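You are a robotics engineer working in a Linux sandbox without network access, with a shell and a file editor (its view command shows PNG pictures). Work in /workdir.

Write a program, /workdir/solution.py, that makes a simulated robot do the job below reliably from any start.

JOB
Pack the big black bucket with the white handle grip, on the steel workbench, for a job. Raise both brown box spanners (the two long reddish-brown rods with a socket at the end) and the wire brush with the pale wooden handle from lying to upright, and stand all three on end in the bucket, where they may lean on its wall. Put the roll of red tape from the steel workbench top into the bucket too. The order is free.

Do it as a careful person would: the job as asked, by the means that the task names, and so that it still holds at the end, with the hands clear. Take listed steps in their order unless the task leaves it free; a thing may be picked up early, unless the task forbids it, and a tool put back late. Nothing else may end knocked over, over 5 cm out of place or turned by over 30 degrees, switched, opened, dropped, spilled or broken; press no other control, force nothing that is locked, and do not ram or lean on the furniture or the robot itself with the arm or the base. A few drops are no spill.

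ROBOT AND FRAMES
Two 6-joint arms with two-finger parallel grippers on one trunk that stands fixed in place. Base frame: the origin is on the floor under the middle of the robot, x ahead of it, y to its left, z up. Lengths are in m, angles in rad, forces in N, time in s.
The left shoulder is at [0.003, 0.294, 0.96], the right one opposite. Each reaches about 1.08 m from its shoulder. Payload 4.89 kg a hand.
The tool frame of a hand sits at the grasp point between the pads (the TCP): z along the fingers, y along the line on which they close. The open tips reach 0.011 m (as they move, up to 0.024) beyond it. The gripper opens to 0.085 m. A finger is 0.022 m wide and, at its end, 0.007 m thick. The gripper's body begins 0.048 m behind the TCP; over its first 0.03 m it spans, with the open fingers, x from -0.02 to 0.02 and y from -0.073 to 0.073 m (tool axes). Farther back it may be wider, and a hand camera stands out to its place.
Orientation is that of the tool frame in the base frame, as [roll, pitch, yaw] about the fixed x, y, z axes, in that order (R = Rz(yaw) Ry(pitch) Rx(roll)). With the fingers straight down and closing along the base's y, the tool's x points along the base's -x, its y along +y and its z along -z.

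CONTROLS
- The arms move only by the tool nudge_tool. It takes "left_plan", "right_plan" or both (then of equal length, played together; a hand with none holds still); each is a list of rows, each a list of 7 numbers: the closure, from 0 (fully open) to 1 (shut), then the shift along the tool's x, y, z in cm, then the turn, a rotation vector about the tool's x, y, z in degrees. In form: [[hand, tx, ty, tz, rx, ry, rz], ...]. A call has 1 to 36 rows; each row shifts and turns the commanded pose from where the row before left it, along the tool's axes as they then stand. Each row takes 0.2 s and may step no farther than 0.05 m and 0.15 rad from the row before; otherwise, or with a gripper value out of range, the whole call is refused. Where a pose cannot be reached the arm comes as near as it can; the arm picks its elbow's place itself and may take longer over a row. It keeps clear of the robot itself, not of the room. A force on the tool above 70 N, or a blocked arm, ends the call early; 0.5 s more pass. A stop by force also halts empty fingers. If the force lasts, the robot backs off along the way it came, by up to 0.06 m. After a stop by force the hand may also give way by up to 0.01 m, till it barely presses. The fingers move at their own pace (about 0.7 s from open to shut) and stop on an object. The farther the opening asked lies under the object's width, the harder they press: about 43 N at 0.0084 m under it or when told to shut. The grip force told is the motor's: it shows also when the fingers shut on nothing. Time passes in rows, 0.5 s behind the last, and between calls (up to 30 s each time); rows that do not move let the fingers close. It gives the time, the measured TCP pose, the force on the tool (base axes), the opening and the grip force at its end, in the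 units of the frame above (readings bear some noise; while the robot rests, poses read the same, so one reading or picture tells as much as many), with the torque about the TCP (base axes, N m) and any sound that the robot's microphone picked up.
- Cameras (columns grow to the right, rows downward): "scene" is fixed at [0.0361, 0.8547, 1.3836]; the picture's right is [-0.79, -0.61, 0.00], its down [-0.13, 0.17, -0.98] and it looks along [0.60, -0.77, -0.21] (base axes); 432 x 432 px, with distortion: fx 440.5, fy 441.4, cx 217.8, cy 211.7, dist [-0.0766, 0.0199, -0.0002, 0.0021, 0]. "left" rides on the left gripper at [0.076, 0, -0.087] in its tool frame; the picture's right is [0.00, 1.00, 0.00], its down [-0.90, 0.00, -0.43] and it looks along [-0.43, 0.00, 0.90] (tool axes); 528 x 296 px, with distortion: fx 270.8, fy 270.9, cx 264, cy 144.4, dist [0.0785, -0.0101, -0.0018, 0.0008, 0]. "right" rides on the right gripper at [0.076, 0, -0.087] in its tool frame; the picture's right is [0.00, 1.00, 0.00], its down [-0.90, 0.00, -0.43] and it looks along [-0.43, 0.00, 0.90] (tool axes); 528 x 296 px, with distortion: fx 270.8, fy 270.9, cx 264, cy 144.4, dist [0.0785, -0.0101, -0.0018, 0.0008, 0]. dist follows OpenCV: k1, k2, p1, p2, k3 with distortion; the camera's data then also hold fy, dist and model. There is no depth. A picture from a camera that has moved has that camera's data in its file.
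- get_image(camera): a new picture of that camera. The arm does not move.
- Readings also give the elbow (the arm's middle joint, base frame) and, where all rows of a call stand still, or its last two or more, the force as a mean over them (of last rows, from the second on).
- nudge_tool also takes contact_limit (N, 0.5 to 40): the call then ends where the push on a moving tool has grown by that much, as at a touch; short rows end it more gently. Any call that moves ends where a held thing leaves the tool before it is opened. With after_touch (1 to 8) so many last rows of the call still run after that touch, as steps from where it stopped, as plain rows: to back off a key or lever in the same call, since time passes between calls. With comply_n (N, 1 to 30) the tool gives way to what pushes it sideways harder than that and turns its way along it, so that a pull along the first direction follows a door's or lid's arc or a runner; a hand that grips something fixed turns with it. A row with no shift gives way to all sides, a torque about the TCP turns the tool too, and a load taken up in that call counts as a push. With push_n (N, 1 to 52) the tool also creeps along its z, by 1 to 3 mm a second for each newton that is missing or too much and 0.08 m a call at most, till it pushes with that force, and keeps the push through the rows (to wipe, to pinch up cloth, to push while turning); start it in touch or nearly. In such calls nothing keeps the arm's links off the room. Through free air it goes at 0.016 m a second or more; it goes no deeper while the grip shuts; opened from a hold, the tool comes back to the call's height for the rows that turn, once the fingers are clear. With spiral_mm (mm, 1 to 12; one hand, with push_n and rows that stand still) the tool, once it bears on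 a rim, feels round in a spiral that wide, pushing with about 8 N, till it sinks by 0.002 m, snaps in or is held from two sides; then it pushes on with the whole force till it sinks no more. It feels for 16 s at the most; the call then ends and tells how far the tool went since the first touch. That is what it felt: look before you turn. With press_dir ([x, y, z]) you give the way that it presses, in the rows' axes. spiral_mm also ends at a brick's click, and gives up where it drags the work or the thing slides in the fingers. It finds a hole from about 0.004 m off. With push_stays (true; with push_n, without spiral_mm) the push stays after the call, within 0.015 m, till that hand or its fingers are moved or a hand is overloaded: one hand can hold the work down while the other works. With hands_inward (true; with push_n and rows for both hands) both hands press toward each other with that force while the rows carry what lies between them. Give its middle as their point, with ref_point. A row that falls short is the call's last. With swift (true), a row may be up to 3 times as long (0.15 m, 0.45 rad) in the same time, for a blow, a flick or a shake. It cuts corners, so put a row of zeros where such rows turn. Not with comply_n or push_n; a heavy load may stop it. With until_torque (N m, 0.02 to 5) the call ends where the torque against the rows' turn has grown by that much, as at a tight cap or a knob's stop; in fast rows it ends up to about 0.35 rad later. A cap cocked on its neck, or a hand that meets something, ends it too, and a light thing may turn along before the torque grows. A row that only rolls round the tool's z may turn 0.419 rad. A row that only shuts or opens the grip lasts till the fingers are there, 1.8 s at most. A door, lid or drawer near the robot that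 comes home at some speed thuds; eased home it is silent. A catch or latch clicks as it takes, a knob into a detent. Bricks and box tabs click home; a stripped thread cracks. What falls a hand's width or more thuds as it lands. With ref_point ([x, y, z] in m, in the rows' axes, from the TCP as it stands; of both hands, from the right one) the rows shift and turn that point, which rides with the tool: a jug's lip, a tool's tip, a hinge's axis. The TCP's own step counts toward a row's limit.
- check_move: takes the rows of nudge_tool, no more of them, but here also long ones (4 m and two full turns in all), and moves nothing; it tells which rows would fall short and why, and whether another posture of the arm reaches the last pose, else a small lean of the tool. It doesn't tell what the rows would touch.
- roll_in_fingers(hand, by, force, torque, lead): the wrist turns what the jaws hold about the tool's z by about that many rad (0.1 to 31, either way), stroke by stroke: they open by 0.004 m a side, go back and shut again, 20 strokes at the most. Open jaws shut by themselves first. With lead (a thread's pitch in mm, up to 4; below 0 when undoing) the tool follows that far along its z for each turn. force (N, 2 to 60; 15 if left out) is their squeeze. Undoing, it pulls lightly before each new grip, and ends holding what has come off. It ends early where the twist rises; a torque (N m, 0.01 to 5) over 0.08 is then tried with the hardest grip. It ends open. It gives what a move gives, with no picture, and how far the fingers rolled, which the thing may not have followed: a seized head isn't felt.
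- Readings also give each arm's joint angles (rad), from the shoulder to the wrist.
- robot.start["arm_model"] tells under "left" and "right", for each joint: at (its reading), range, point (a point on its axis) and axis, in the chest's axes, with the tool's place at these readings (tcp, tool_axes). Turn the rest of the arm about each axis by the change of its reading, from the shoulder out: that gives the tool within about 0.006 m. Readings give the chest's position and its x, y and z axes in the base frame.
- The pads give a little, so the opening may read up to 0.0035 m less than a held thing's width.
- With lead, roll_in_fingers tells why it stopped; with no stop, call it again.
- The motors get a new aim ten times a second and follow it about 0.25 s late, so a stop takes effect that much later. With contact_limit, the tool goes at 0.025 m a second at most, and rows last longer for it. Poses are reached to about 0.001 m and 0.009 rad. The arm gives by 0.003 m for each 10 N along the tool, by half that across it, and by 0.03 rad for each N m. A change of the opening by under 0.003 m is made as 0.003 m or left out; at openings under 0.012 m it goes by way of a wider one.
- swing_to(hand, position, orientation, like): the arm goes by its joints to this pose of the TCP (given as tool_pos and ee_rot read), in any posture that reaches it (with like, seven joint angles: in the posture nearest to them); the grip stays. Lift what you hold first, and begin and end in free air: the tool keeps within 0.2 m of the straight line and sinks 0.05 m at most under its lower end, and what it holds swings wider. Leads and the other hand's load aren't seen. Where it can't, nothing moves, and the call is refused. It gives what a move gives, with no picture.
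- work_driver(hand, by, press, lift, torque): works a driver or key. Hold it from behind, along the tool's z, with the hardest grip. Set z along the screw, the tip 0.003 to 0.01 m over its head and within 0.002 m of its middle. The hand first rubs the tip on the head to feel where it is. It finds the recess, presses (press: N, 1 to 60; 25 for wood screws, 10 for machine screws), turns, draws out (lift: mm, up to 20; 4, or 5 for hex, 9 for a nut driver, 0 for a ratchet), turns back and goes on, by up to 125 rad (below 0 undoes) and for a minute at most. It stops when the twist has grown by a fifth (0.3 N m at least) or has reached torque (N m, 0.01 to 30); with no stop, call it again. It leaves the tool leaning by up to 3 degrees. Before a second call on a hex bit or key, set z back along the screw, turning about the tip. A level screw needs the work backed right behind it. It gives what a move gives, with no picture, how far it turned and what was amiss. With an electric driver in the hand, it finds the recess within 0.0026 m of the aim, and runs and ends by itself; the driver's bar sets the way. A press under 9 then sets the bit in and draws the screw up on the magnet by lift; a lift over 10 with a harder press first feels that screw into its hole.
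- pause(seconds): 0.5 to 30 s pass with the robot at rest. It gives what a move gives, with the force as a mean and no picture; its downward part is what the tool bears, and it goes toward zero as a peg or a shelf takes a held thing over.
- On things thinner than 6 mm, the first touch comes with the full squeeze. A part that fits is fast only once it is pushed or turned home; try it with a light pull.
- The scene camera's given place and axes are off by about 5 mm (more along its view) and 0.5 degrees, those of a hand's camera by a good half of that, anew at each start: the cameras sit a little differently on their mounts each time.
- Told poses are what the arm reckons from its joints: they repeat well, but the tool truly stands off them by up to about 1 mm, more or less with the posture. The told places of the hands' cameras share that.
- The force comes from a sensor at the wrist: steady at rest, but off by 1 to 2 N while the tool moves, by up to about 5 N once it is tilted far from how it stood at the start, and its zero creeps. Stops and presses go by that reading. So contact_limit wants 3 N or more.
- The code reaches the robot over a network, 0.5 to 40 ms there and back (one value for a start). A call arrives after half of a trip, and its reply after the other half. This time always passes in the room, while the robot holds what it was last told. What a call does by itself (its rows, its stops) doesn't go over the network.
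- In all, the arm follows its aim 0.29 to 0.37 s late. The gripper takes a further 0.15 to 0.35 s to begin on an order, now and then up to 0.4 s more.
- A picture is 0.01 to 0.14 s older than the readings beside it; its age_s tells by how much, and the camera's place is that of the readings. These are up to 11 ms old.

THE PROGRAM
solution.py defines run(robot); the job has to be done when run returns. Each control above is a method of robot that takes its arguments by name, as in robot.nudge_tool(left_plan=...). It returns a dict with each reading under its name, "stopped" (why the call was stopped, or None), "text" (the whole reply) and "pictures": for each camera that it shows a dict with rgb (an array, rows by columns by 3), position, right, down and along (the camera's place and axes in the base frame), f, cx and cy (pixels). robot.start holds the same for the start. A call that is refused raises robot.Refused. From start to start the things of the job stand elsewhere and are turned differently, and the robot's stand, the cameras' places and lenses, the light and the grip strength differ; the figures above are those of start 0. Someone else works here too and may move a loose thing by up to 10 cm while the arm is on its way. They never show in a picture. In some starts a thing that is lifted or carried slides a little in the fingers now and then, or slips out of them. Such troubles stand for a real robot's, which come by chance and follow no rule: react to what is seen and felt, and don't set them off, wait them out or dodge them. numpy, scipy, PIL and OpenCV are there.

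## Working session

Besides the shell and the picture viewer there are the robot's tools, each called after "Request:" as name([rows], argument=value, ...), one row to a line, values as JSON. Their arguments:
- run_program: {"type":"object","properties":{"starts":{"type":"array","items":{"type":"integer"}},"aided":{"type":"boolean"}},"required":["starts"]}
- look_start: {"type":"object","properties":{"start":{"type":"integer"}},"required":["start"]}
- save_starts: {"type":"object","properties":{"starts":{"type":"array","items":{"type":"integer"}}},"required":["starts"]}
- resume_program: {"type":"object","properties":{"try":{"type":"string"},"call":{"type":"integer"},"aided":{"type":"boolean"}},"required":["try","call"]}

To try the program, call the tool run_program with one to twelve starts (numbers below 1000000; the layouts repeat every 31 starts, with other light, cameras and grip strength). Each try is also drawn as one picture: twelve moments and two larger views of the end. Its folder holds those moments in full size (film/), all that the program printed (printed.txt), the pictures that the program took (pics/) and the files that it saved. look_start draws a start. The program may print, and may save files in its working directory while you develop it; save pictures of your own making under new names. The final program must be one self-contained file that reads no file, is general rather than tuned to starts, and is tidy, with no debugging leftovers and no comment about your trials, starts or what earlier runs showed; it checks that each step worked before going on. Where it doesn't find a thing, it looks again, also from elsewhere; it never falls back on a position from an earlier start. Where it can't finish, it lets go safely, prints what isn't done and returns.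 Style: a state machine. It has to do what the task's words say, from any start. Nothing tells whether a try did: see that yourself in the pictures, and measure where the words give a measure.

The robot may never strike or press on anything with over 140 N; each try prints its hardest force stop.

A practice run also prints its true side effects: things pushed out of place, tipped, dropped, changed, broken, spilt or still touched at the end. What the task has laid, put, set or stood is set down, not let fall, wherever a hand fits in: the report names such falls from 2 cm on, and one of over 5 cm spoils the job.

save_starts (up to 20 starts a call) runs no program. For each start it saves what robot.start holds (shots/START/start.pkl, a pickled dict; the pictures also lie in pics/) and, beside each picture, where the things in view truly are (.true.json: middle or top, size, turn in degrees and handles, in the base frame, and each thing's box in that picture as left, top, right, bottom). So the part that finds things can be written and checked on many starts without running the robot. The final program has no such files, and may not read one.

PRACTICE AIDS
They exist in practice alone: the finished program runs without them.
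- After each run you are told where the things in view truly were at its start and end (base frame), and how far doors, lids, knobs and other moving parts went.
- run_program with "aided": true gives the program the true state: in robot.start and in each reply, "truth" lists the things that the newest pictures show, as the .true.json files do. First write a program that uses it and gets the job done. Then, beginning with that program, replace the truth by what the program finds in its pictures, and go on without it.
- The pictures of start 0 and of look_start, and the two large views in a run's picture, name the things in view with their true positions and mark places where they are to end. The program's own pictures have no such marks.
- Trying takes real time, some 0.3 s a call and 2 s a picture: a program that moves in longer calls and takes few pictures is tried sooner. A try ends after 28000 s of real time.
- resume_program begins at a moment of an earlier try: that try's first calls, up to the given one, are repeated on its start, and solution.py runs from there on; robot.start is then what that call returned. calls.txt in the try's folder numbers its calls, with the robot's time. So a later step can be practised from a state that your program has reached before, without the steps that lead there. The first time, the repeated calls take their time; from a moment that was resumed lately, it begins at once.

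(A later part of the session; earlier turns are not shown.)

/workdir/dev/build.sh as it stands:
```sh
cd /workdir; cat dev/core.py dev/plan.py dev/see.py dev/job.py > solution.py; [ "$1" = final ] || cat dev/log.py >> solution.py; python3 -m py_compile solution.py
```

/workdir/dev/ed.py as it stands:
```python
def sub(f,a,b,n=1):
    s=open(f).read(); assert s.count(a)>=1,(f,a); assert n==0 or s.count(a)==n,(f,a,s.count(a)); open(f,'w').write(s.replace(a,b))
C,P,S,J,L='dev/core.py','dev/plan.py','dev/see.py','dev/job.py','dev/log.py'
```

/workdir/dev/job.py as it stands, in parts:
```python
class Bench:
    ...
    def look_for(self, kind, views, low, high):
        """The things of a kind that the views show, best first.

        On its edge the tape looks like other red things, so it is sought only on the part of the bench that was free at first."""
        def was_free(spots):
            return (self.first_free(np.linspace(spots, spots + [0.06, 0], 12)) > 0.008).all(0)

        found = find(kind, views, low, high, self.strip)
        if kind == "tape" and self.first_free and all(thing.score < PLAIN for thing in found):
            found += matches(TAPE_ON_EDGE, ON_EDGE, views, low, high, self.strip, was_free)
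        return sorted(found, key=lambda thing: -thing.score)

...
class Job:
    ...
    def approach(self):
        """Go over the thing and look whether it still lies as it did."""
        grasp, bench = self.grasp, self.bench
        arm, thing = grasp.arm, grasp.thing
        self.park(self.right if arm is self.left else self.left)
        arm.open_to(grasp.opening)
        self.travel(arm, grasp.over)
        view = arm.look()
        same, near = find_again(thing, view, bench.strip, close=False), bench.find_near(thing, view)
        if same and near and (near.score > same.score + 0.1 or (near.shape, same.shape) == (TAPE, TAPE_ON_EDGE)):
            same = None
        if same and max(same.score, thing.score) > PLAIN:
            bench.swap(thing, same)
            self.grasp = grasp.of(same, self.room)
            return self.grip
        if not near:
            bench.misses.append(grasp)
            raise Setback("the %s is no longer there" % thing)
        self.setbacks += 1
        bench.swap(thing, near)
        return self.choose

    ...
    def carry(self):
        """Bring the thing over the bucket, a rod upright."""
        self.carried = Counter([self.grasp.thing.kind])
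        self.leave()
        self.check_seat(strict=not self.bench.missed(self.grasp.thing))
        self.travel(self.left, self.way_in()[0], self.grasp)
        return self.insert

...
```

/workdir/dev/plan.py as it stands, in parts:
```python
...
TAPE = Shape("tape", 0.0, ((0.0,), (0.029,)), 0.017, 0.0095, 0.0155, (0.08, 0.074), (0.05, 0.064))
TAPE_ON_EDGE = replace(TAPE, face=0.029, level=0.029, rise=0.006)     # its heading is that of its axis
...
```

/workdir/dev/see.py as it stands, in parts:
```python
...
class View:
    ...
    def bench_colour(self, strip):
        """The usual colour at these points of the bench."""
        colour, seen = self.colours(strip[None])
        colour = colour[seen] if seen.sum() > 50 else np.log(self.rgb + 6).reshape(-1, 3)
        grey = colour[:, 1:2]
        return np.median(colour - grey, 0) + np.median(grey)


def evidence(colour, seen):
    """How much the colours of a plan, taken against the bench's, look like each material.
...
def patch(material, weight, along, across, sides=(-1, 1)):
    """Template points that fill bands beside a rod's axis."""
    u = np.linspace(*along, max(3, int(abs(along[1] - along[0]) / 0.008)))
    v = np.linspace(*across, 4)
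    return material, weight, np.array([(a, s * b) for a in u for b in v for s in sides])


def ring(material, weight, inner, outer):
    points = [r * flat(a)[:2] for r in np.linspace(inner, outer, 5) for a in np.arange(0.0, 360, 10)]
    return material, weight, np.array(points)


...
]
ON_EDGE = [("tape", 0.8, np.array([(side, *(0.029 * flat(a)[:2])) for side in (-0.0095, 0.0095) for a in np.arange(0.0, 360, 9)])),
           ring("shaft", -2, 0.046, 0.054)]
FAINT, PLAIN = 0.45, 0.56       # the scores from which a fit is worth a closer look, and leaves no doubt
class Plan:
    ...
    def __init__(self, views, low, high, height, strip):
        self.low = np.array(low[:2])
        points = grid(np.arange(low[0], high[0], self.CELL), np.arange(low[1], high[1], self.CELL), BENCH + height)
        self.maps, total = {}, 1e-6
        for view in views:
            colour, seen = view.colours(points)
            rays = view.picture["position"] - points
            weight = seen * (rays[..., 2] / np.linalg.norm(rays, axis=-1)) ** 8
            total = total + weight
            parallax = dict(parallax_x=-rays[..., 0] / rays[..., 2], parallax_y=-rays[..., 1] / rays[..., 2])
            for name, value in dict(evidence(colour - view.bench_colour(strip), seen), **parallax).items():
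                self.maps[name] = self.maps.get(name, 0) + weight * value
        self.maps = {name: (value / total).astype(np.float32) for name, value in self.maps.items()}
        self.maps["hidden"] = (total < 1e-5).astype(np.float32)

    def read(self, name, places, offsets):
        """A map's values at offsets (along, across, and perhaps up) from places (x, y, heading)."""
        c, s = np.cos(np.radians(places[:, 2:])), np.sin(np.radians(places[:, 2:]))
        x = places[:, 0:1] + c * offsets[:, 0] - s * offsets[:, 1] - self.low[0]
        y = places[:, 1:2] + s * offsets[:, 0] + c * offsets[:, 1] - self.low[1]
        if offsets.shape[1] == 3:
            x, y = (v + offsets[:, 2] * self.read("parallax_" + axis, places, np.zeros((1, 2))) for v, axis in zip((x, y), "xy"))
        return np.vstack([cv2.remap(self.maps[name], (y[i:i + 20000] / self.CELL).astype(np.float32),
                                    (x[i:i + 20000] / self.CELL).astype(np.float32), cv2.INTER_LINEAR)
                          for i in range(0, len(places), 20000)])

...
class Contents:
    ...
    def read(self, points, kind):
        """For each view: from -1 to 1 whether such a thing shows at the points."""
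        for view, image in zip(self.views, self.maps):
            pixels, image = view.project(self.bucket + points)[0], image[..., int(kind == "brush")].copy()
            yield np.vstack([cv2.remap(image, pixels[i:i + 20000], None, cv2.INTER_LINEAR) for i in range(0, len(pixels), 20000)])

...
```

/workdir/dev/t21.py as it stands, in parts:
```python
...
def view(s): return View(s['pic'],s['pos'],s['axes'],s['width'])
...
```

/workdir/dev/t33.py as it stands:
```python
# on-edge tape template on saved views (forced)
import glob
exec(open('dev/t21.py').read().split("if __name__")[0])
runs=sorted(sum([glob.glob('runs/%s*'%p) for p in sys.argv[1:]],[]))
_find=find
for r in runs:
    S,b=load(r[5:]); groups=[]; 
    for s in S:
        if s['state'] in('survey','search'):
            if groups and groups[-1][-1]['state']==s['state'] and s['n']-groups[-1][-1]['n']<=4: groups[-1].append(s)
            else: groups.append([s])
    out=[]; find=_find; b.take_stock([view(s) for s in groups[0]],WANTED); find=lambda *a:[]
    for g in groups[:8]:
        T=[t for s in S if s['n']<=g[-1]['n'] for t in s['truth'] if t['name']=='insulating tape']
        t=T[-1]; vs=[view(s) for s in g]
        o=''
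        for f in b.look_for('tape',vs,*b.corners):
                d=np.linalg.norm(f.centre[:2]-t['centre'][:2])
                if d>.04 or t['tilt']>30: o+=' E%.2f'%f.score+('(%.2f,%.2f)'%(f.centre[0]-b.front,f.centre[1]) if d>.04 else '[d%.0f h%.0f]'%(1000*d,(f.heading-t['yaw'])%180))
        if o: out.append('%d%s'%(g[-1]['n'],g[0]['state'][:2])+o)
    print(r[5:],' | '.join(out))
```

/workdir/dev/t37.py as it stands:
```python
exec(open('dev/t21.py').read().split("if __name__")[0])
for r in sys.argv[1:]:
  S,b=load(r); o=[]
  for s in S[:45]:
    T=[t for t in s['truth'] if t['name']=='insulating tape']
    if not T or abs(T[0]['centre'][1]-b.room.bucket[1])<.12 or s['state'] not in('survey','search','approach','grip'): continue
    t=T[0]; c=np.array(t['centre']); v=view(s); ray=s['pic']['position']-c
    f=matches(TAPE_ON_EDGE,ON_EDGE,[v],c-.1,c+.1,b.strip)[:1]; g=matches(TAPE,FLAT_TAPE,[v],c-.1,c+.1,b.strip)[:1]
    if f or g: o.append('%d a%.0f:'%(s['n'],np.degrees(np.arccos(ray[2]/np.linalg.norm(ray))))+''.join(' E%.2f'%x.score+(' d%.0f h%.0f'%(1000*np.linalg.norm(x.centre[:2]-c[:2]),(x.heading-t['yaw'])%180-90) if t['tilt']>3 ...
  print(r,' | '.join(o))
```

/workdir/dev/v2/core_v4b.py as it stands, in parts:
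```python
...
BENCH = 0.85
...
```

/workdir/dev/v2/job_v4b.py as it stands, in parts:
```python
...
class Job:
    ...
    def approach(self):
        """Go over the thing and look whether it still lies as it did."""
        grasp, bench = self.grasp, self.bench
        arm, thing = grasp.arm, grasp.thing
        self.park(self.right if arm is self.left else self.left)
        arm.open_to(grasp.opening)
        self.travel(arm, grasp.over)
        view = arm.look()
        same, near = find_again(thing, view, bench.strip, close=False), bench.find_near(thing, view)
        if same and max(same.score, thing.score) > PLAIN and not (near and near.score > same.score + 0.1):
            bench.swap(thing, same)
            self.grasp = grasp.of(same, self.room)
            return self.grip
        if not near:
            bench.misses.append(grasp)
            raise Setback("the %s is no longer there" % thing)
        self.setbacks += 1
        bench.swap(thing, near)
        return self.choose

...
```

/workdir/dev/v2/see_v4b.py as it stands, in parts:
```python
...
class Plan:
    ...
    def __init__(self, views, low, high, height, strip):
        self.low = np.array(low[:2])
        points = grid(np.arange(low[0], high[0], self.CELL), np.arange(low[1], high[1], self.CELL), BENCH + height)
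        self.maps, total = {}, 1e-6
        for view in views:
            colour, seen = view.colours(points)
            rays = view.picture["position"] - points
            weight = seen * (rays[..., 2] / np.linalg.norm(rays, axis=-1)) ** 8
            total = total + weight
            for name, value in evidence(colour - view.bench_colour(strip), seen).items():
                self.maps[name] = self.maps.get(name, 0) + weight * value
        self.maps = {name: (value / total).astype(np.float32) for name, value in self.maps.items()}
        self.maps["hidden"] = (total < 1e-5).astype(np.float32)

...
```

```bash
cd /workdir; sed -n 11,75p runs/020_start110/log.txt | cut -c1-170
```

```text
[8 145s] == survey
[15 156s] look_for ['tape EDGE (0.705 0.149) 20 s0.78', 'tape EDGE (0.705 0.149) 29 s0.74', 'tape EDGE (0.705 0.149) 11 s0.73']
[15 156s] look_for ['spanner (0.811 -0.417) 90 s0.71', 'spanner (0.808 -0.083) 91 s0.64']
[15 156s] look_for ['brush (0.681 -0.142) 51 s0.84']
[15 156s] == choose
[15 156s] plan right tape EDGE (0.705 0.149) 20 s0.78 [  0.705   0.149   0.885 200.    -28.   ] place 0.0 open 0.08 room 0.037 fingers 0.016 -> None
[15 156s] == approach
[18 162s] find_again over tape EDGE (0.710 0.152) 22 s0.72 [5. 3.]
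[18 162s] look_for ['tape (0.709 0.151) 0 s0.58']
[18 162s] == choose
[18 162s] plan right tape (0.709 0.151) 0 s0.58 [  0.709   0.151   0.875 285.    -28.   ] place 0.0 open 0.08 room 0.048 fingers 0.025 -> tape (0.710 -0.009) 0 s0.58
[18 162s] == approach
[21 168s] find_again over None None
[21 168s] look_for ['tape EDGE (0.705 0.157) 18 s0.73', 'tape EDGE (0.706 0.157) 25 s0.69', 'tape EDGE (0.704 0.151) 3 s0.63']
[21 168s] == choose
[21 168s] plan right tape EDGE (0.705 0.157) 18 s0.73 [  0.705   0.157   0.885 197.8   -28.   ] place 0.0 open 0.08 room 0.028 fingers 0.014 -> tape (0.710 -0.009) 0 s0.5
[21 168s] == approach
[24 172s] find_again over tape EDGE (0.711 0.151) 19 s0.72 [ 6. -5.]
[24 172s] look_for ['tape (0.709 0.151) 0 s0.57']
[24 172s] == choose
[24 172s] plan right tape (0.709 0.151) 0 s0.57 [  0.709   0.151   0.875 285.    -28.   ] place 0.0 open 0.08 room 0.048 fingers 0.025 -> tape (0.710 -0.009) 0 s0.57
[24 172s] == approach
[27 178s] find_again over None None
[27 178s] look_for ['tape EDGE (0.705 0.156) 20 s0.72', 'tape EDGE (0.704 0.152) 5 s0.64', 'tape EDGE (0.700 0.156) 4 s0.57']
[27 178s] == choose
[27 178s] plan right tape EDGE (0.705 0.156) 20 s0.72 [  0.705   0.156   0.885 200.    -28.   ] place 0.0 open 0.08 room 0.030 fingers 0.016 -> tape (0.710 -0.009) 0 s0.5
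[27 178s] == approach
[30 182s] find_again over tape EDGE (0.711 0.151) 19 s0.72 [ 6. -5.]
[30 182s] look_for ['tape (0.709 0.152) 0 s0.57']
[30 182s] == choose
[30 182s] plan right tape (0.709 0.152) 0 s0.57 [  0.709   0.152   0.875 270.    -28.   ] place 0.0 open 0.08 room 0.048 fingers 0.036 -> tape (0.710 -0.009) 0 s0.57
[30 182s] == approach
[33 187s] find_again over None None
[33 187s] look_for ['tape EDGE (0.708 0.154) 17 s0.74', 'tape EDGE (0.701 0.152) 179 s0.63', 'tape EDGE (0.710 0.150) 30 s0.62']
[33 187s] == choose
[33 187s] plan right tape EDGE (0.708 0.154) 17 s0.74 [  0.708   0.154   0.885 196.8   -28.   ] place 0.0 open 0.08 room 0.029 fingers 0.010 -> tape (0.710 -0.009) 0 s0.5
[33 187s] == approach
[36 192s] find_again over tape EDGE (0.711 0.151) 21 s0.72 [ 3. -3.]
[36 192s] look_for ['tape EDGE (0.710 0.151) 18 s0.72', 'tape EDGE (0.710 0.151) 27 s0.71', 'tape EDGE (0.708 0.150) 47 s0.62', 'tape (0.709 0.151) 0 s0.56']
[36 192s] == grip
[38 199s] find_again close tape EDGE (0.720 0.155) 19 s0.64 [9. 4.]
[40 204s] open_to width 0.0572 at [  0.72    0.154   0.886 199.474 -28.247]
[40 204s] == lay_flat
[44 213s] == survey
      T 46 tape [0.719, 0.056, 0.859] yaw 20.0 tilt 180 [0.85, 0.869]
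[50 220s] look_for ['tape (0.720 0.056) 0 s0.68']
[50 220s] look_for ['spanner (0.811 -0.414) 90 s0.71', 'spanner (0.808 -0.083) 91 s0.64']
[50 220s] look_for ['brush (0.681 -0.141) 51 s0.85']
[50 220s] == choose
[50 220s] plan right tape (0.720 0.056) 0 s0.68 [  0.72    0.056   0.875 180.      0.   ] place 0.0 open 0.08 room 0.072 fingers 0.042 -> tape (0.710 -0.009) 0 s0.68
[50 220s] == approach
[53 226s] find_again over tape (0.722 0.056) 0 s0.84 [ 2. -0.]
[53 226s] look_for ['tape (0.721 0.056) 0 s0.84']
[53 226s] == grip
[55 233s] find_again close tape (0.721 0.057) 0 s0.83 [-1.  1.]
[57 238s] open_to width 0.0623 at [  0.722   0.057   0.875 180.034  -0.229]
[57 238s] == relay
   .. touch 61 stopped in row 10 (right hand): the force on the tool change [0.7103, -0.009, 0.8752] [0.8, -0.1, 0.3]
      T 64 tape [0.708, -0.009, 0.859] yaw 18.0 tilt 180 [0.85, 0.869]
[64 250s] find_again over tape (0.710 -0.009) 0 s0.82 [-0.  0.]
[64 250s] == approach
[68 260s] find_again over tape (0.709 -0.007) 0 s0.75 [-1.  2.]
[68 260s] look_for ['tape (0.709 -0.007) 0 s0.76']
[68 260s] == grip
[70 266s] find_again close tape (0.710 -0.007) 0 s0.68 [1. 1.]
```

```bash
cd /workdir; python3 - <<'E'
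exec(open('dev/ed.py').read())
sub(J,'''        if same and near and (near.score > same.score + 0.1 or (near.shape, same.shape) == (TAPE, TAPE_ON_EDGE)):
            same = None
        if same and max(same.score, thing.score) > PLAIN:
''','''        if same and max(same.score, thing.score) > PLAIN and not (near and near.score > same.score + 0.1):
''')
sub(J,'''all(thing.score < PLAIN for thing in found):
            found += matches''','''all(thing.score < 0.64 for thing in found):
            found += matches''')
sub(S,'''            parallax = dict(parallax_x=-rays[..., 0] / rays[..., 2], parallax_y=-rays[..., 1] / rays[..., 2])
            for name, value in dict(evidence(colour - view.bench_colour(strip), seen), **parallax).items():
''','''            for name, value in evidence(colour - view.bench_colour(strip), seen).items():
''')
sub(S,'''        self.maps, total = {}, 1e-6
''','''        self.eyes = np.array([view.picture["position"] for view in views]) - [*self.low, BENCH + height]
        self.maps, total = {}, 1e-6
''')
sub(S,'''            x, y = (v + offsets[:, 2] * self.read("parallax_" + axis, places, np.zeros((1, 2))) for v, axis in zip((x, y), "xy"))
''','''            eye = self.eyes[np.linalg.norm(self.eyes[:, :2] - [x.mean(), y.mean()], axis=1).argmin()]
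            x, y = (e + (v - e) * eye[2] / (eye[2] - offsets[:, 2]) for v, e in zip((x, y), eye))
''')
sub(S,'''ON_EDGE = [("tape", 0.8,''','''ON_EDGE = [("tape", 0.76,''')
E
sh dev/build.sh; python3 dev/t37.py 017_start110 020_start110 017_start102; python3 dev/t33.py 017_start11
```

```text
017_start110 68su E0.74[d1 h86] E0.72[d1 h94] E0.61[d5 h110] | 79se E0.66[d2 h87] E0.63[d2 h80] E0.58[d3 h72] | 125su E0.74[d1 h85] E0.72[d1 h94] E0.70[d1 h76] | 136se E0.65[d2 h89] E0.62[d2 h80] E0.62[d2 h98] | 183su E0.74[d1 h86] E0.71[d1 h94] E0.69[d1 h76] | 194se E0.64[d1 h86] E0.62[d2 h95] E0.58[d1 h76]
017_start111 
017_start113 Traceback (most recent call last):
  File "/workdir/dev/t37.py", line 8, in <module>
    f=matches(TAPE_ON_EDGE,ON_EDGE,[v],c-.1,c+.1,b.strip)[:1]; g=matches(TAPE,FLAT_TAPE,[v],c-.1,c+.1,b.strip)[:1]
                                                                              ^^^^^^^^^
NameError: name 'FLAT_TAPE' is not defined
```

```bash
cd /workdir; sed -i 's/FLAT_TAPE/TEMPLATES[0][1]/; s/S\[:45\]/S[:34]/' dev/t37.py; python3 dev/t37.py 020_start110 017_start102 017_start106 017_start113
```

```text
020_start110 13 a39: E0.76 d3 h-2 | 15 a27: E0.75 d1 h0 F0.47 | 18 a38: E0.66 d3 h-7 F0.58 | 21 a29: E0.61 d2 h-11 | 24 a37: E0.67 d3 h-1 F0.57 | 27 a29: E0.60 d2 h-10 | 30 a37: E0.67 d4 h-2 F0.56 | 33 a31: E0.71 d5 h0 | 36 a37: E0.67 d4 h-1 F0.55 | 48 a31: E0.65 d14 h-52 F0.69 | 50 a22: E0.62 d8 h73 F0.69 | 53 a14: E0.50 d3 h-38 F0.84 | 55 a26: F0.84 | 68 a19: E0.46 d4 h31 F0.75 | 70 a35: F0.69
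017_start102 14 a41: E0.55 F0.68 | 16 a32: E0.61 F0.63 | 19 a37: E0.47 F0.69 | 21 a46: F0.68 | 34 a19: E0.45 F0.80 | 36 a34: F0.78 | 46 a32: E0.58 F0.68 | 48 a21: E0.56 F0.71 | 51 a15: E0.47 F0.79 | 53 a27: F0.75 | 66 a19: E0.51 F0.79 | 68 a35: F0.71
017_start106 14 a38: E0.61 F0.62 | 16 a17: E0.57 F0.75 | 19 a29: E0.50 F0.74 | 21 a45: F0.55 | 34 a19: E0.58 F0.67 | 36 a33: E0.48 F0.57
017_start113 12 a44: E0.53 F0.58 | 14 a26: E0.55 F0.68 | 16 a19: E0.54 F0.73 | 20 a32: E0.57 F0.67 | 22 a16: E0.57 F0.75 | 25 a27: E0.61 F0.62 | 30 a19: E0.48 F0.79 | 32 a35: F0.65 | 47 a44: E0.53 F0.56 | 49 a26: E0.56 F0.67 | 51 a19: E0.55 F0.73 | 55 a32: E0.59 F0.65 | 57 a16: E0.56 F0.76 | 60 a27: E0.57 F0.63 | 65 a19: E0.50 F0.80 | 67 a35: E0.45 F0.64 | 84 a28: E0.55 F0.67 | 86 a17: E0.54 F0.73 | 90 a19: E0.47 F0.75 | 92 a36: F0.56
```

```bash
cd /workdir; python3 - <<'E'
exec(open('dev/ed.py').read())
sub(S,'''           ring("shaft", -2, 0.046, 0.054)]''','''           patch("shaft", -1, (-0.004, 0.004), (0.046, 0.058))]''')
E
sh dev/build.sh; python3 dev/t37.py 020_start110 017_start102 017_start106 ; python3 dev/t33.py 017 016_start1
```

```text
020_start110 13 a39: E0.76 d3 h-2 | 15 a27: E0.75 d1 h0 F0.47 | 18 a38: E0.66 d3 h-7 F0.58 | 21 a29: E0.61 d2 h-11 | 24 a37: E0.67 d3 h-1 F0.57 | 27 a29: E0.60 d1 h-10 | 30 a37: E0.67 d4 h-2 F0.56 | 33 a31: E0.71 d4 h-3 | 36 a37: E0.67 d4 h-1 F0.55 | 38 a46: E0.58 d3 h-31 | 48 a31: E0.66 d14 h-52 F0.69 | 50 a22: E0.63 d7 h75 F0.69 | 53 a14: E0.50 d3 h-38 F0.84 | 55 a26: F0.84 | 68 a19: E0.55 d6 h28 F0.75 | 70 a35: E0.45 d17 h-10 F0.69
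017_start102 14 a41: E0.60 F0.68 | 16 a32: E0.62 F0.63 | 19 a37: E0.53 F0.69 | 21 a46: F0.68 | 34 a19: E0.47 F0.80 | 36 a34: F0.78 | 46 a32: E0.55 F0.68 | 48 a21: E0.57 F0.71 | 51 a15: E0.48 F0.79 | 53 a27: F0.75 | 66 a19: E0.48 F0.79 | 68 a35: F0.71
017_start106 14 a38: E0.61 F0.62 | 16 a17: E0.57 F0.75 | 19 a29: E0.50 F0.74 | 21 a45: F0.55 | 34 a19: E0.60 F0.67 | 36 a33: E0.45 F0.57
016_start16 
016_start18 
016_start19 
017_start101 
017_start102 
017_start103 
017_start104 
017_start105 
017_start106 
017_start107 
017_start108 
017_start109 
017_start110 68su E0.74[d1 h86] E0.64[d1 h68] E0.61[d5 h110] | 79se E0.67[d2 h87] E0.65[d2 h80] E0.56[d1 h107] | 125su E0.74[d1 h85] E0.72[d1 h94] E0.70[d1 h76] | 136se E0.64[d1 h92] E0.61[d2 h78] E0.57[d0 h106] | 183su E0.74[d1 h86] E0.71[d1 h94] E0.69[d1 h76] | 194se E0.66[d1 h87] E0.63[d2 h96] E0.61[d1 h76]
017_start111 
017_start113 
```

Request:
run_program(starts=[112,114,115,116,117,118,119,120,121,122,123,141], aided=true)

```text
start 112: the program ran to its end; ended at 567 s after 229 calls; force stops 0; side effects: none; picture: runs/021_start112/film.png
truly, at the start (base frame, m): box spanner middle [0.682, -0.456, 0.865], turned -118.0 degrees; bucket middle [0.66, 0.36, 0.982], turned -90.0 degrees; box spanner middle [0.76, -0.085, 0.865], turned -90.0 degrees; wire brush middle [0.653, -0.091, 0.87], turned -99.0 degrees; insulating tape middle [0.587, 0.109, 0.859], turned 100.0 degrees; bucket handle middle [0.527, 0.36, 1.088], turned to 93.0 degrees (shut 93.0, open -93.0)
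truly, at the end (base frame, m): box spanner middle [0.707, 0.287, 1.007], turned 125.0 degrees; bucket middle [0.66, 0.361, 0.982], turned -90.0 degrees; box spanner middle [0.659, 0.448, 1.007], turned -87.0 degrees; wire brush middle [0.752, 0.383, 0.984], turned -165.0 degrees; insulating tape middle [0.624, 0.345, 0.863], turned 63.0 degrees; bucket handle middle [0.527, 0.36, 1.088], turned to 93.0 degrees (shut 93.0, open -93.0); bench vice jaw middle [0.614, -0.68, 0.953], slid to 0.06 (shut 0.0, open 0.08)
truly, parts that move: bucket handle turns from 93 (shut) to -93 (open) degrees: 93 at the start, 93 to 93 on the way, 93 at the end; bench vice jaw slides from 0 (shut) to 80 (open) mm: 60 at the start, 60 to 60 on the way, 60 at the end; ball valve lever turns from 0 (shut) to 90 (open) degrees: 0 at the start, 0 to 0 on the way, 0 at the end; left workbench drawer slides from 0 (shut) to 360 (open) mm: 0 at the start, 0 to 0 on the way, 0 at the end; carton flap turns from -90 (shut) to 172 (open) degrees: 20 at the start, 20 to 20 on the way, 20 at the end; bench vice screw turns from 0 (shut) to 4800 (open) degrees: 3600 at the start, 3600 to 3600 on the way, 3600 at the end; carton flap turns from -90 (shut) to 172 (open) degrees: 115.6 at the start, 115.6 to 115.6 on the way, 115.6 at the end; carton flap turns from -90 (shut) to 172 (open) degrees: 125.5 at the start, 125.5 to 125.5 on the way, 125.5 at the end
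packed 4 setbacks 2

start 114: the program ran to its end; ended at 473 s after 187 calls; force stops 0; side effects: none; picture: runs/021_start114/film.png
truly, at the start (base frame, m): box spanner middle [0.794, -0.405, 0.865], turned -102.0 degrees; bucket middle [0.71, 0.36, 0.982], turned -90.0 degrees; box spanner middle [0.826, -0.058, 0.865], turned -89.0 degrees; wire brush middle [0.697, -0.081, 0.87], turned -106.0 degrees; insulating tape middle [0.751, 0.135, 0.859], turned 130.0 degrees; bucket handle middle [0.577, 0.36, 1.088], turned to 93.0 degrees (shut 93.0, open -93.0)
truly, at the end (base frame, m): box spanner middle [0.751, 0.285, 1.007], turned 120.0 degrees; bucket middle [0.709, 0.362, 0.982], turned -90.0 degrees; box spanner middle [0.711, 0.447, 1.006], turned -88.0 degrees; wire brush middle [0.796, 0.38, 0.983], turned -165.0 degrees; insulating tape middle [0.674, 0.342, 0.863], turned 106.0 degrees; bucket handle middle [0.577, 0.361, 1.088], turned to 93.0 degrees (shut 93.0, open -93.0)
truly, parts that move: bucket handle turns from 93 (shut) to -93 (open) degrees: 93 at the start, 93 to 93 on the way, 93 at the end; bench vice jaw slides from 0 (shut) to 80 (open) mm: 60 at the start, 60 to 60 on the way, 60 at the end; ball valve lever turns from 0 (shut) to 90 (open) degrees: 0 at the start, 0 to 0 on the way, 0 at the end; left workbench drawer slides from 0 (shut) to 360 (open) mm: 0 at the start, 0 to 0 on the way, 0 at the end; right workbench drawer slides from 0 (shut) to 360 (open) mm: 0 at the start, 0 to 0 on the way, 0 at the end; carton flap turns from -90 (shut) to 172 (open) degrees: 115.6 at the start, 20 to 115.6 on the way, 20 at the end; carton flap turns from -90 (shut) to 172 (open) degrees: 115.6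 at the start, 115.6 to 115.6 on the way, 115.6 at the end; carton flap turns from -90 (shut) to 172 (open) degrees: 125.5 at the start, 125.5 to 125.5 on the way, 125.5 at the end
packed 4 setbacks 0

start 115: the program ran to its end; ended at 482 s after 187 calls; force stops 0; side effects: none; picture: runs/021_start115/film.png
truly, at the start (base frame, m): box spanner middle [0.849, -0.441, 0.865], turned -80.0 degrees; bucket middle [0.76, 0.36, 0.982], turned -90.0 degrees; box spanner middle [0.86, -0.085, 0.865], turned -90.0 degrees; wire brush middle [0.73, -0.146, 0.87], turned 95.0 degrees; insulating tape middle [0.754, 0.115, 0.859], turned 101.0 degrees; bucket handle middle [0.627, 0.36, 1.088], turned to 93.0 degrees (shut 93.0, open -93.0)
truly, at the end (base frame, m): box spanner middle [0.807, 0.286, 1.007], turned 121.0 degrees; bucket middle [0.759, 0.36, 0.982], turned -90.0 degrees; box spanner middle [0.761, 0.447, 1.006], turned -88.0 degrees; wire brush middle [0.847, 0.382, 0.984], turned -165.0 degrees; insulating tape middle [0.724, 0.348, 0.863], turned 9.0 degrees; bucket handle middle [0.627, 0.36, 1.088], turned to 93.0 degrees (shut 93.0, open -93.0)
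truly, parts that move: bucket handle turns from 93 (shut) to -93 (open) degrees: 93 at the start, 93 to 93 on the way, 93 at the end; bench vice jaw slides from 0 (shut) to 80 (open) mm: 60 at the start, 60 to 60 on the way, 60 at the end; ball valve lever turns from 0 (shut) to 90 (open) degrees: 0 at the start, 0 to 0 on the way, 0 at the end; carton flap turns from -90 (shut) to 172 (open) degrees: 115.6 at the start, 20 to 115.6 on the way, 20 at the end; bench vice screw turns from 0 (shut) to 4800 (open) degrees: 3600 at the start, 3600 to 3600 on the way, 3600 at the end; carton flap turns from -90 (shut) to 172 (open) degrees: 115.6 at the start, 115.6 to 115.6 on the way, 115.6 at the end; carton flap turns from -90 (shut) to 172 (open) degrees: 125.5 at the start, 125.5 to 125.5 on the way, 125.5 at the end
packed 4 setbacks 0

start 116: the program ran to its end; ended at 437 s after 171 calls; force stops 0; side effects: none; picture: runs/021_start116/film.png
truly, at the start (base frame, m): box spanner middle [0.76, -0.365, 0.865], turned -90.0 degrees; bucket middle [0.66, 0.41, 0.982], turned -90.0 degrees; box spanner middle [0.769, 0.067, 0.865], turned -91.0 degrees; wire brush middle [0.662, -0.046, 0.87], turned -69.0 degrees; insulating tape middle [0.614, 0.179, 0.859], turned 22.0 degrees; bucket handle middle [0.527, 0.41, 1.088], turned to 93.0 degrees (shut 93.0, open -93.0)
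truly, at the end (base frame, m): box spanner middle [0.706, 0.339, 1.007], turned 121.0 degrees; bucket middle [0.659, 0.412, 0.982], turned -89.0 degrees; box spanner middle [0.66, 0.501, 1.007], turned 92.0 degrees; wire brush middle [0.746, 0.435, 0.983], turned -165.0 degrees; insulating tape middle [0.626, 0.392, 0.863], turned -41.0 degrees; bucket handle middle [0.527, 0.41, 1.088], turned to 93.0 degrees (shut 93.0, open -93.0); bench vice jaw middle [0.614, -0.63, 0.953], slid to 0.06 (shut 0.0, open 0.08); bench vice screw middle [0.474, -0.63, 0.874], turned to 3600.0 degrees (shut 0.0, open 4800.0)
truly, parts that move: bucket handle turns from 93 (shut) to -93 (open) degrees: 93 at the start, 93 to 93 on the way, 93 at the end; bench vice jaw slides from 0 (shut) to 80 (open) mm: 60 at the start, 60 to 60 on the way, 60 at the end; bench vice screw turns from 0 (shut) to 4800 (open) degrees: 3600 at the start, 3600 to 3600 on the way, 3600 at the end; ball valve lever turns from 0 (shut) to 90 (open) degrees: 0 at the start, 0 to 0 on the way, 0 at the end; left workbench drawer slides from 0 (shut) to 360 (open) mm: 0 at the start, 0 to 0 on the way, 0 at the end; right workbench drawer slides from 0 (shut) to 360 (open) mm: 0 at the start, 0 to 0 on the way, 0 at the end; carton flap turns from -90 (shut) to 172 (open) degrees: 115.6 at the start, 20 to 115.6 on the way, 115.6 at the end; carton flap turns from -90 (shut) to 172 (open) degrees: 115.6 at the start, 115.6 to 115.6 on the way, 115.6 at the end
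packed 4 setbacks 0

start 117: the program ran to its end; ended at 478 s after 187 calls; force stops 0; side effects: none; picture: runs/021_start117/film.png
truly, at the start (base frame, m): box spanner middle [0.709, -0.485, 0.865], turned -81.0 degrees; bucket middle [0.71, 0.31, 0.982], turned -90.0 degrees; box spanner middle [0.812, -0.158, 0.865], turned -86.0 degrees; wire brush middle [0.679, -0.156, 0.87], turned 90.0 degrees; insulating tape middle [0.659, 0.046, 0.859], turned 10.0 degrees; bucket handle middle [0.577, 0.31, 1.088], turned to 93.0 degrees (shut 93.0, open -93.0)
truly, at the end (base frame, m): box spanner middle [0.755, 0.236, 1.007], turned 120.0 degrees; bucket middle [0.71, 0.31, 0.982], turned -90.0 degrees; box spanner middle [0.71, 0.397, 1.006], turned -89.0 degrees; wire brush middle [0.798, 0.332, 0.984], turned -165.0 degrees; insulating tape middle [0.68, 0.295, 0.863], turned -58.0 degrees; bucket handle middle [0.577, 0.31, 1.088], turned to 93.0 degrees (shut 93.0, open -93.0)
truly, parts that move: bucket handle turns from 93 (shut) to -93 (open) degrees: 93 at the start, 93 to 93 on the way, 93 at the end; bench vice jaw slides from 0 (shut) to 80 (open) mm: 60 at the start, 60 to 60 on the way, 60 at the end; ball valve lever turns from 0 (shut) to 90 (open) degrees: 0 at the start, 0 to 0 on the way, 0 at the end; carton flap turns from -90 (shut) to 172 (open) degrees: 115.6 at the start, 20 to 115.6 on the way, 20 at the end; bench vice screw turns from 0 (shut) to 4800 (open) degrees: 3600 at the start, 3600 to 3600 on the way, 3600 at the end; carton flap turns from -90 (shut) to 172 (open) degrees: 115.6 at the start, 115.6 to 115.6 on the way, 115.6 at the end; carton flap turns from -90 (shut) to 172 (open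) degrees: 125.5 at the start, 125.5 to 125.5 on the way, 125.5 at the end
packed 4 setbacks 0

start 118: the program ran to its end; ended at 695 s after 280 calls; force stops 0; side effects: none; picture: runs/021_start118/film.png
truly, at the start (base frame, m): box spanner middle [0.745, -0.403, 0.865], turned -101.0 degrees; bucket middle [0.66, 0.41, 0.982], turned -90.0 degrees; box spanner middle [0.76, -0.035, 0.865], turned -90.0 degrees; wire brush middle [0.691, -0.064, 0.87], turned 82.0 degrees; insulating tape middle [0.592, 0.175, 0.859], turned 178.0 degrees; bucket handle middle [0.527, 0.41, 1.088], turned to 93.0 degrees (shut 93.0, open -93.0)
truly, at the end (base frame, m): box spanner middle [0.706, 0.335, 1.007], turned 121.0 degrees; bucket middle [0.66, 0.41, 0.982], turned -90.0 degrees; box spanner middle [0.662, 0.499, 1.007], turned -92.0 degrees; wire brush middle [0.747, 0.433, 0.983], turned -165.0 degrees; insulating tape middle [0.627, 0.394, 0.863], turned 28.0 degrees; bucket handle middle [0.527, 0.41, 1.088], turned to 93.0 degrees (shut 93.0, open -93.0); bench vice jaw middle [0.614, -0.63, 0.953], slid to 0.06 (shut 0.0, open 0.08); bench vice screw middle [0.474, -0.63, 0.874], turned to 3600.0 degrees (shut 0.0, open 4800.0)
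truly, parts that move: bucket handle turns from 93 (shut) to -93 (open) degrees: 93 at the start, 93 to 93 on the way, 93 at the end; bench vice jaw slides from 0 (shut) to 80 (open) mm: 60 at the start, 60 to 60 on the way, 60 at the end; bench vice screw turns from 0 (shut) to 4800 (open) degrees: 3600 at the start, 3600 to 3600 on the way, 3600 at the end; ball valve lever turns from 0 (shut) to 90 (open) degrees: 0 at the start, 0 to 0 on the way, 0 at the end; carton flap turns from -90 (shut) to 172 (open) degrees: 115.6 at the start, 20 to 115.6 on the way, 20 at the end; carton flap turns from -90 (shut) to 172 (open) degrees: 115.6 at the start, 115.6 to 115.6 on the way, 115.6 at the end; carton flap turns from -90 (shut) to 172 (open) degrees: 125.5 at the start, 125.5 to 125.5 on the way, 125.5 at the end
packed 4 setbacks 5

start 119: the program ran to its end; ended at 535 s after 229 calls; force stops 0; side effects: none; picture: runs/021_start119/film.png
truly, at the start (base frame, m): box spanner middle [0.76, -0.365, 0.865], turned -90.0 degrees; bucket middle [0.66, 0.41, 0.982], turned -90.0 degrees; box spanner middle [0.76, -0.035, 0.865], turned -90.0 degrees; wire brush middle [0.642, -0.095, 0.87], turned 112.0 degrees; insulating tape middle [0.621, 0.201, 0.859], turned 133.0 degrees; bucket handle middle [0.527, 0.41, 1.088], turned to 93.0 degrees (shut 93.0, open -93.0)
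truly, at the end (base frame, m): box spanner middle [0.659, 0.5, 1.006], turned -90.0 degrees; bucket middle [0.659, 0.414, 0.982], turned -90.0 degrees; box spanner middle [0.701, 0.339, 1.006], turned -61.0 degrees; wire brush middle [0.743, 0.437, 0.983], turned -165.0 degrees; insulating tape middle [0.685, 0.28, 0.859], turned 125.0 degrees; bucket handle middle [0.526, 0.415, 1.088], turned to 93.0 degrees (shut 93.0, open -93.0); bench vice jaw middle [0.614, -0.63, 0.953], slid to 0.06 (shut 0.0, open 0.08); bench vice screw middle [0.474, -0.63, 0.874], turned to 3600.0 degrees (shut 0.0, open 4800.0)
truly, parts that move: bucket handle turns from 93 (shut) to -93 (open) degrees: 93 at the start, 93 to 93 on the way, 93 at the end; bench vice jaw slides from 0 (shut) to 80 (open) mm: 60 at the start, 60 to 60 on the way, 60 at the end; bench vice screw turns from 0 (shut) to 4800 (open) degrees: 3600 at the start, 3600 to 3600 on the way, 3600 at the end; ball valve lever turns from 0 (shut) to 90 (open) degrees: 0 at the start, 0 to 0 on the way, 0 at the end; carton flap turns from -90 (shut) to 172 (open) degrees: 115.6 at the start, 115.6 to 115.6 on the way, 115.6 at the end; carton flap turns from -90 (shut) to 172 (open) degrees: 125.5 at the start, 125.5 to 125.5 on the way, 125.5 at the end; carton flap turns from -90 (shut) to 172 (open) degrees: 115.6 at the start, 20 to 115.6 on the way, 20 at the end
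packed 3 setbacks 5

start 120: the program ran to its end; ended at 516 s after 202 calls; force stops 0; side effects: none; picture: runs/021_start120/film.png
truly, at the start (base frame, m): box spanner middle [0.685, -0.21, 0.865], turned 86.0 degrees; bucket middle [0.66, 0.31, 0.982], turned -90.0 degrees; box spanner middle [0.76, -0.135, 0.865], turned -90.0 degrees; wire brush middle [0.615, -0.225, 0.87], turned 97.0 degrees; insulating tape middle [0.65, 0.111, 0.859], turned -19.0 degrees; bucket handle middle [0.527, 0.31, 1.088], turned to 93.0 degrees (shut 93.0, open -93.0)
truly, at the end (base frame, m): box spanner middle [0.704, 0.236, 1.007], turned -60.0 degrees; bucket middle [0.66, 0.311, 0.982], turned -90.0 degrees; box spanner middle [0.659, 0.398, 1.006], turned -89.0 degrees; wire brush middle [0.747, 0.333, 0.983], turned -165.0 degrees; insulating tape middle [0.63, 0.297, 0.863], turned -101.0 degrees; bucket handle middle [0.527, 0.31, 1.088], turned to 93.0 degrees (shut 93.0, open -93.0)
truly, parts that move: bucket handle turns from 93 (shut) to -93 (open) degrees: 93 at the start, 93 to 93 on the way, 93 at the end; bench vice jaw slides from 0 (shut) to 80 (open) mm: 60 at the start, 60 to 60 on the way, 60 at the end; ball valve lever turns from 0 (shut) to 90 (open) degrees: 0 at the start, 0 to 0 on the way, 0 at the end; carton flap turns from -90 (shut) to 172 (open) degrees: 115.6 at the start, 20 to 115.6 on the way, 20 at the end; carton flap turns from -90 (shut) to 172 (open) degrees: 115.6 at the start, 115.6 to 115.6 on the way, 115.6 at the end; carton flap turns from -90 (shut) to 172 (open) degrees: 125.5 at the start, 125.5 to 125.5 on the way, 125.5 at the end
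packed 4 setbacks 1

start 121: the program ran to its end; ended at 524 s after 212 calls; force stops 0; side effects: none; picture: runs/021_start121/film.png
truly, at the start (base frame, m): box spanner middle [0.812, -0.45, 0.865], turned -97.0 degrees; bucket middle [0.76, 0.36, 0.982], turned -90.0 degrees; box spanner middle [0.86, -0.085, 0.865], turned -90.0 degrees; wire brush middle [0.767, -0.098, 0.87], turned 93.0 degrees; insulating tape middle [0.741, 0.097, 0.859], turned -27.0 degrees; bucket handle middle [0.627, 0.36, 1.088], turned to 93.0 degrees (shut 93.0, open -93.0)
truly, at the end (base frame, m): box spanner middle [0.805, 0.285, 1.007], turned 121.0 degrees; bucket middle [0.761, 0.36, 0.982], turned -90.0 degrees; box spanner middle [0.765, 0.446, 1.007], turned -93.0 degrees; wire brush middle [0.848, 0.38, 0.983], turned -165.0 degrees; insulating tape middle [0.732, 0.341, 0.863], turned -73.0 degrees; bucket handle middle [0.628, 0.36, 1.088], turned to 93.0 degrees (shut 93.0, open -93.0)
truly, parts that move: bucket handle turns from 93 (shut) to -93 (open) degrees: 93 at the start, 93 to 93 on the way, 93 at the end; bench vice jaw slides from 0 (shut) to 80 (open) mm: 60 at the start, 60 to 60 on the way, 60 at the end; ball valve lever turns from 0 (shut) to 90 (open) degrees: 0 at the start, 0 to 0 on the way, 0 at the end; left workbench drawer slides from 0 (shut) to 360 (open) mm: 0 at the start, 0 to 0 on the way, 0 at the end; right workbench drawer slides from 0 (shut) to 360 (open) mm: 0 at the start, 0 to 0 on the way, 0 at the end; carton flap turns from -90 (shut) to 172 (open) degrees: 115.6 at the start, 20 to 115.6 on the way, 115.6 at the end; bench vice screw turns from 0 (shut) to 4800 (open) degrees: 3600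 at the start, 3600 to 3600 on the way, 3600 at the end; carton flap turns from -90 (shut) to 172 (open) degrees: 115.6 at the start, 115.6 to 115.6 on the way, 115.6 at the end
packed 4 setbacks 1

start 122: the program ran to its end; ended at 481 s after 186 calls; force stops 0; side effects: none; picture: runs/021_start122/film.png
truly, at the start (base frame, m): box spanner middle [0.716, -0.369, 0.865], turned -137.0 degrees; bucket middle [0.71, 0.41, 0.982], turned -90.0 degrees; box spanner middle [0.81, -0.035, 0.865], turned -90.0 degrees; wire brush middle [0.679, -0.081, 0.87], turned -52.0 degrees; insulating tape middle [0.802, 0.18, 0.859], turned -21.0 degrees; bucket handle middle [0.577, 0.41, 1.088], turned to 93.0 degrees (shut 93.0, open -93.0)
truly, at the end (base frame, m): box spanner middle [0.757, 0.335, 1.007], turned 121.0 degrees; bucket middle [0.71, 0.41, 0.982], turned -90.0 degrees; box spanner middle [0.711, 0.498, 1.007], turned 90.0 degrees; wire brush middle [0.799, 0.431, 0.984], turned -165.0 degrees; insulating tape middle [0.686, 0.389, 0.863], turned -176.0 degrees; bucket handle middle [0.577, 0.41, 1.088], turned to 93.0 degrees (shut 93.0, open -93.0)
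truly, parts that move: bucket handle turns from 93 (shut) to -93 (open) degrees: 93 at the start, 93 to 93 on the way, 93 at the end; bench vice jaw slides from 0 (shut) to 80 (open) mm: 60 at the start, 60 to 60 on the way, 60 at the end; ball valve lever turns from 0 (shut) to 90 (open) degrees: 0 at the start, 0 to 0 on the way, 0 at the end; carton flap turns from -90 (shut) to 172 (open) degrees: 115.6 at the start, 20 to 115.6 on the way, 115.6 at the end; bench vice screw turns from 0 (shut) to 4800 (open) degrees: 3600 at the start, 3600 to 3600 on the way, 3600 at the end; carton flap turns from -90 (shut) to 172 (open) degrees: 115.6 at the start, 115.6 to 115.6 on the way, 115.6 at the end; carton flap turns from -90 (shut) to 172 (open) degrees: 125.5 at the start, 125.5 to 125.5 on the way, 125.5 at the end
packed 4 setbacks 1

start 123: the program ran to its end; ended at 683 s after 294 calls; force stops 0; side effects: none; picture: runs/021_start123/film.png
truly, at the start (base frame, m): box spanner middle [0.842, -0.462, 0.865], turned -82.0 degrees; bucket middle [0.76, 0.31, 0.982], turned -90.0 degrees; box spanner middle [0.86, -0.135, 0.865], turned -90.0 degrees; wire brush middle [0.77, -0.113, 0.87], turned 110.0 degrees; insulating tape middle [0.751, 0.111, 0.859], turned 12.0 degrees; bucket handle middle [0.627, 0.31, 1.088], turned to 93.0 degrees (shut 93.0, open -93.0)
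truly, at the end (base frame, m): box spanner middle [0.8, 0.235, 1.006], turned 121.0 degrees; bucket middle [0.758, 0.31, 0.982], turned -91.0 degrees; box spanner middle [0.759, 0.398, 1.007], turned -89.0 degrees; wire brush middle [0.816, 0.327, 0.986], turned -165.0 degrees; insulating tape middle [0.725, 0.298, 0.863], turned -36.0 degrees; bucket handle middle [0.625, 0.312, 1.088], turned to 93.0 degrees (shut 93.0, open -93.0)
truly, parts that move: bucket handle turns from 93 (shut) to -93 (open) degrees: 93 at the start, 93 to 93 on the way, 93 at the end; bench vice jaw slides from 0 (shut) to 80 (open) mm: 60 at the start, 60 to 60 on the way, 60 at the end; ball valve lever turns from 0 (shut) to 90 (open) degrees: 0 at the start, 0 to 0 on the way, 0 at the end; carton flap turns from -90 (shut) to 172 (open) degrees: 115.6 at the start, 20 to 115.6 on the way, 115.6 at the end; bench vice screw turns from 0 (shut) to 4800 (open) degrees: 3600 at the start, 3600 to 3600 on the way, 3600 at the end; carton flap turns from -90 (shut) to 172 (open) degrees: 115.6 at the start, 115.6 to 115.6 on the way, 115.6 at the end; carton flap turns from -90 (shut) to 172 (open) degrees: 125.5 at the start, 125.5 to 125.5 on the way, 125.5 at the end
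packed 4 setbacks 6

start 141: the program ran to its end; ended at 604 s after 242 calls; force stops 0; side effects: none; picture: runs/021_start141/film.png
truly, at the start (base frame, m): box spanner middle [0.81, -0.415, 0.865], turned -90.0 degrees; bucket middle [0.71, 0.36, 0.982], turned -90.0 degrees; box spanner middle [0.81, -0.085, 0.865], turned -90.0 degrees; wire brush middle [0.682, -0.139, 0.87], turned 53.0 degrees; insulating tape middle [0.755, 0.166, 0.859], turned -141.0 degrees; bucket handle middle [0.577, 0.36, 1.088], turned to 93.0 degrees (shut 93.0, open -93.0)
truly, at the end (base frame, m): box spanner middle [0.709, 0.449, 1.007], turned -88.0 degrees; bucket middle [0.711, 0.361, 0.982], turned -89.0 degrees; box spanner middle [0.756, 0.287, 1.007], turned 124.0 degrees; wire brush middle [0.781, 0.38, 0.981], turned -171.0 degrees; insulating tape middle [0.675, 0.347, 0.863], turned 108.0 degrees; bucket handle middle [0.578, 0.359, 1.088], turned to 93.0 degrees (shut 93.0, open -93.0)
truly, parts that move: bucket handle turns from 93 (shut) to -93 (open) degrees: 93 at the start, 93 to 93 on the way, 93 at the end; bench vice jaw slides from 0 (shut) to 80 (open) mm: 60 at the start, 60 to 60 on the way, 60 at the end; ball valve lever turns from 0 (shut) to 90 (open) degrees: 0 at the start, 0 to 0 on the way, 0 at the end; carton flap turns from -90 (shut) to 172 (open) degrees: 115.6 at the start, 20 to 115.6 on the way, 115.6 at the end; bench vice screw turns from 0 (shut) to 4800 (open) degrees: 3600 at the start, 3600 to 3600 on the way, 3600 at the end; carton flap turns from -90 (shut) to 172 (open) degrees: 115.6 at the start, 115.6 to 115.6 on the way, 115.6 at the end; carton flap turns from -90 (shut) to 172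 (open) degrees: 125.5 at the start, 125.5 to 125.5 on the way, 125.5 at the end
packed 4 setbacks 4
```

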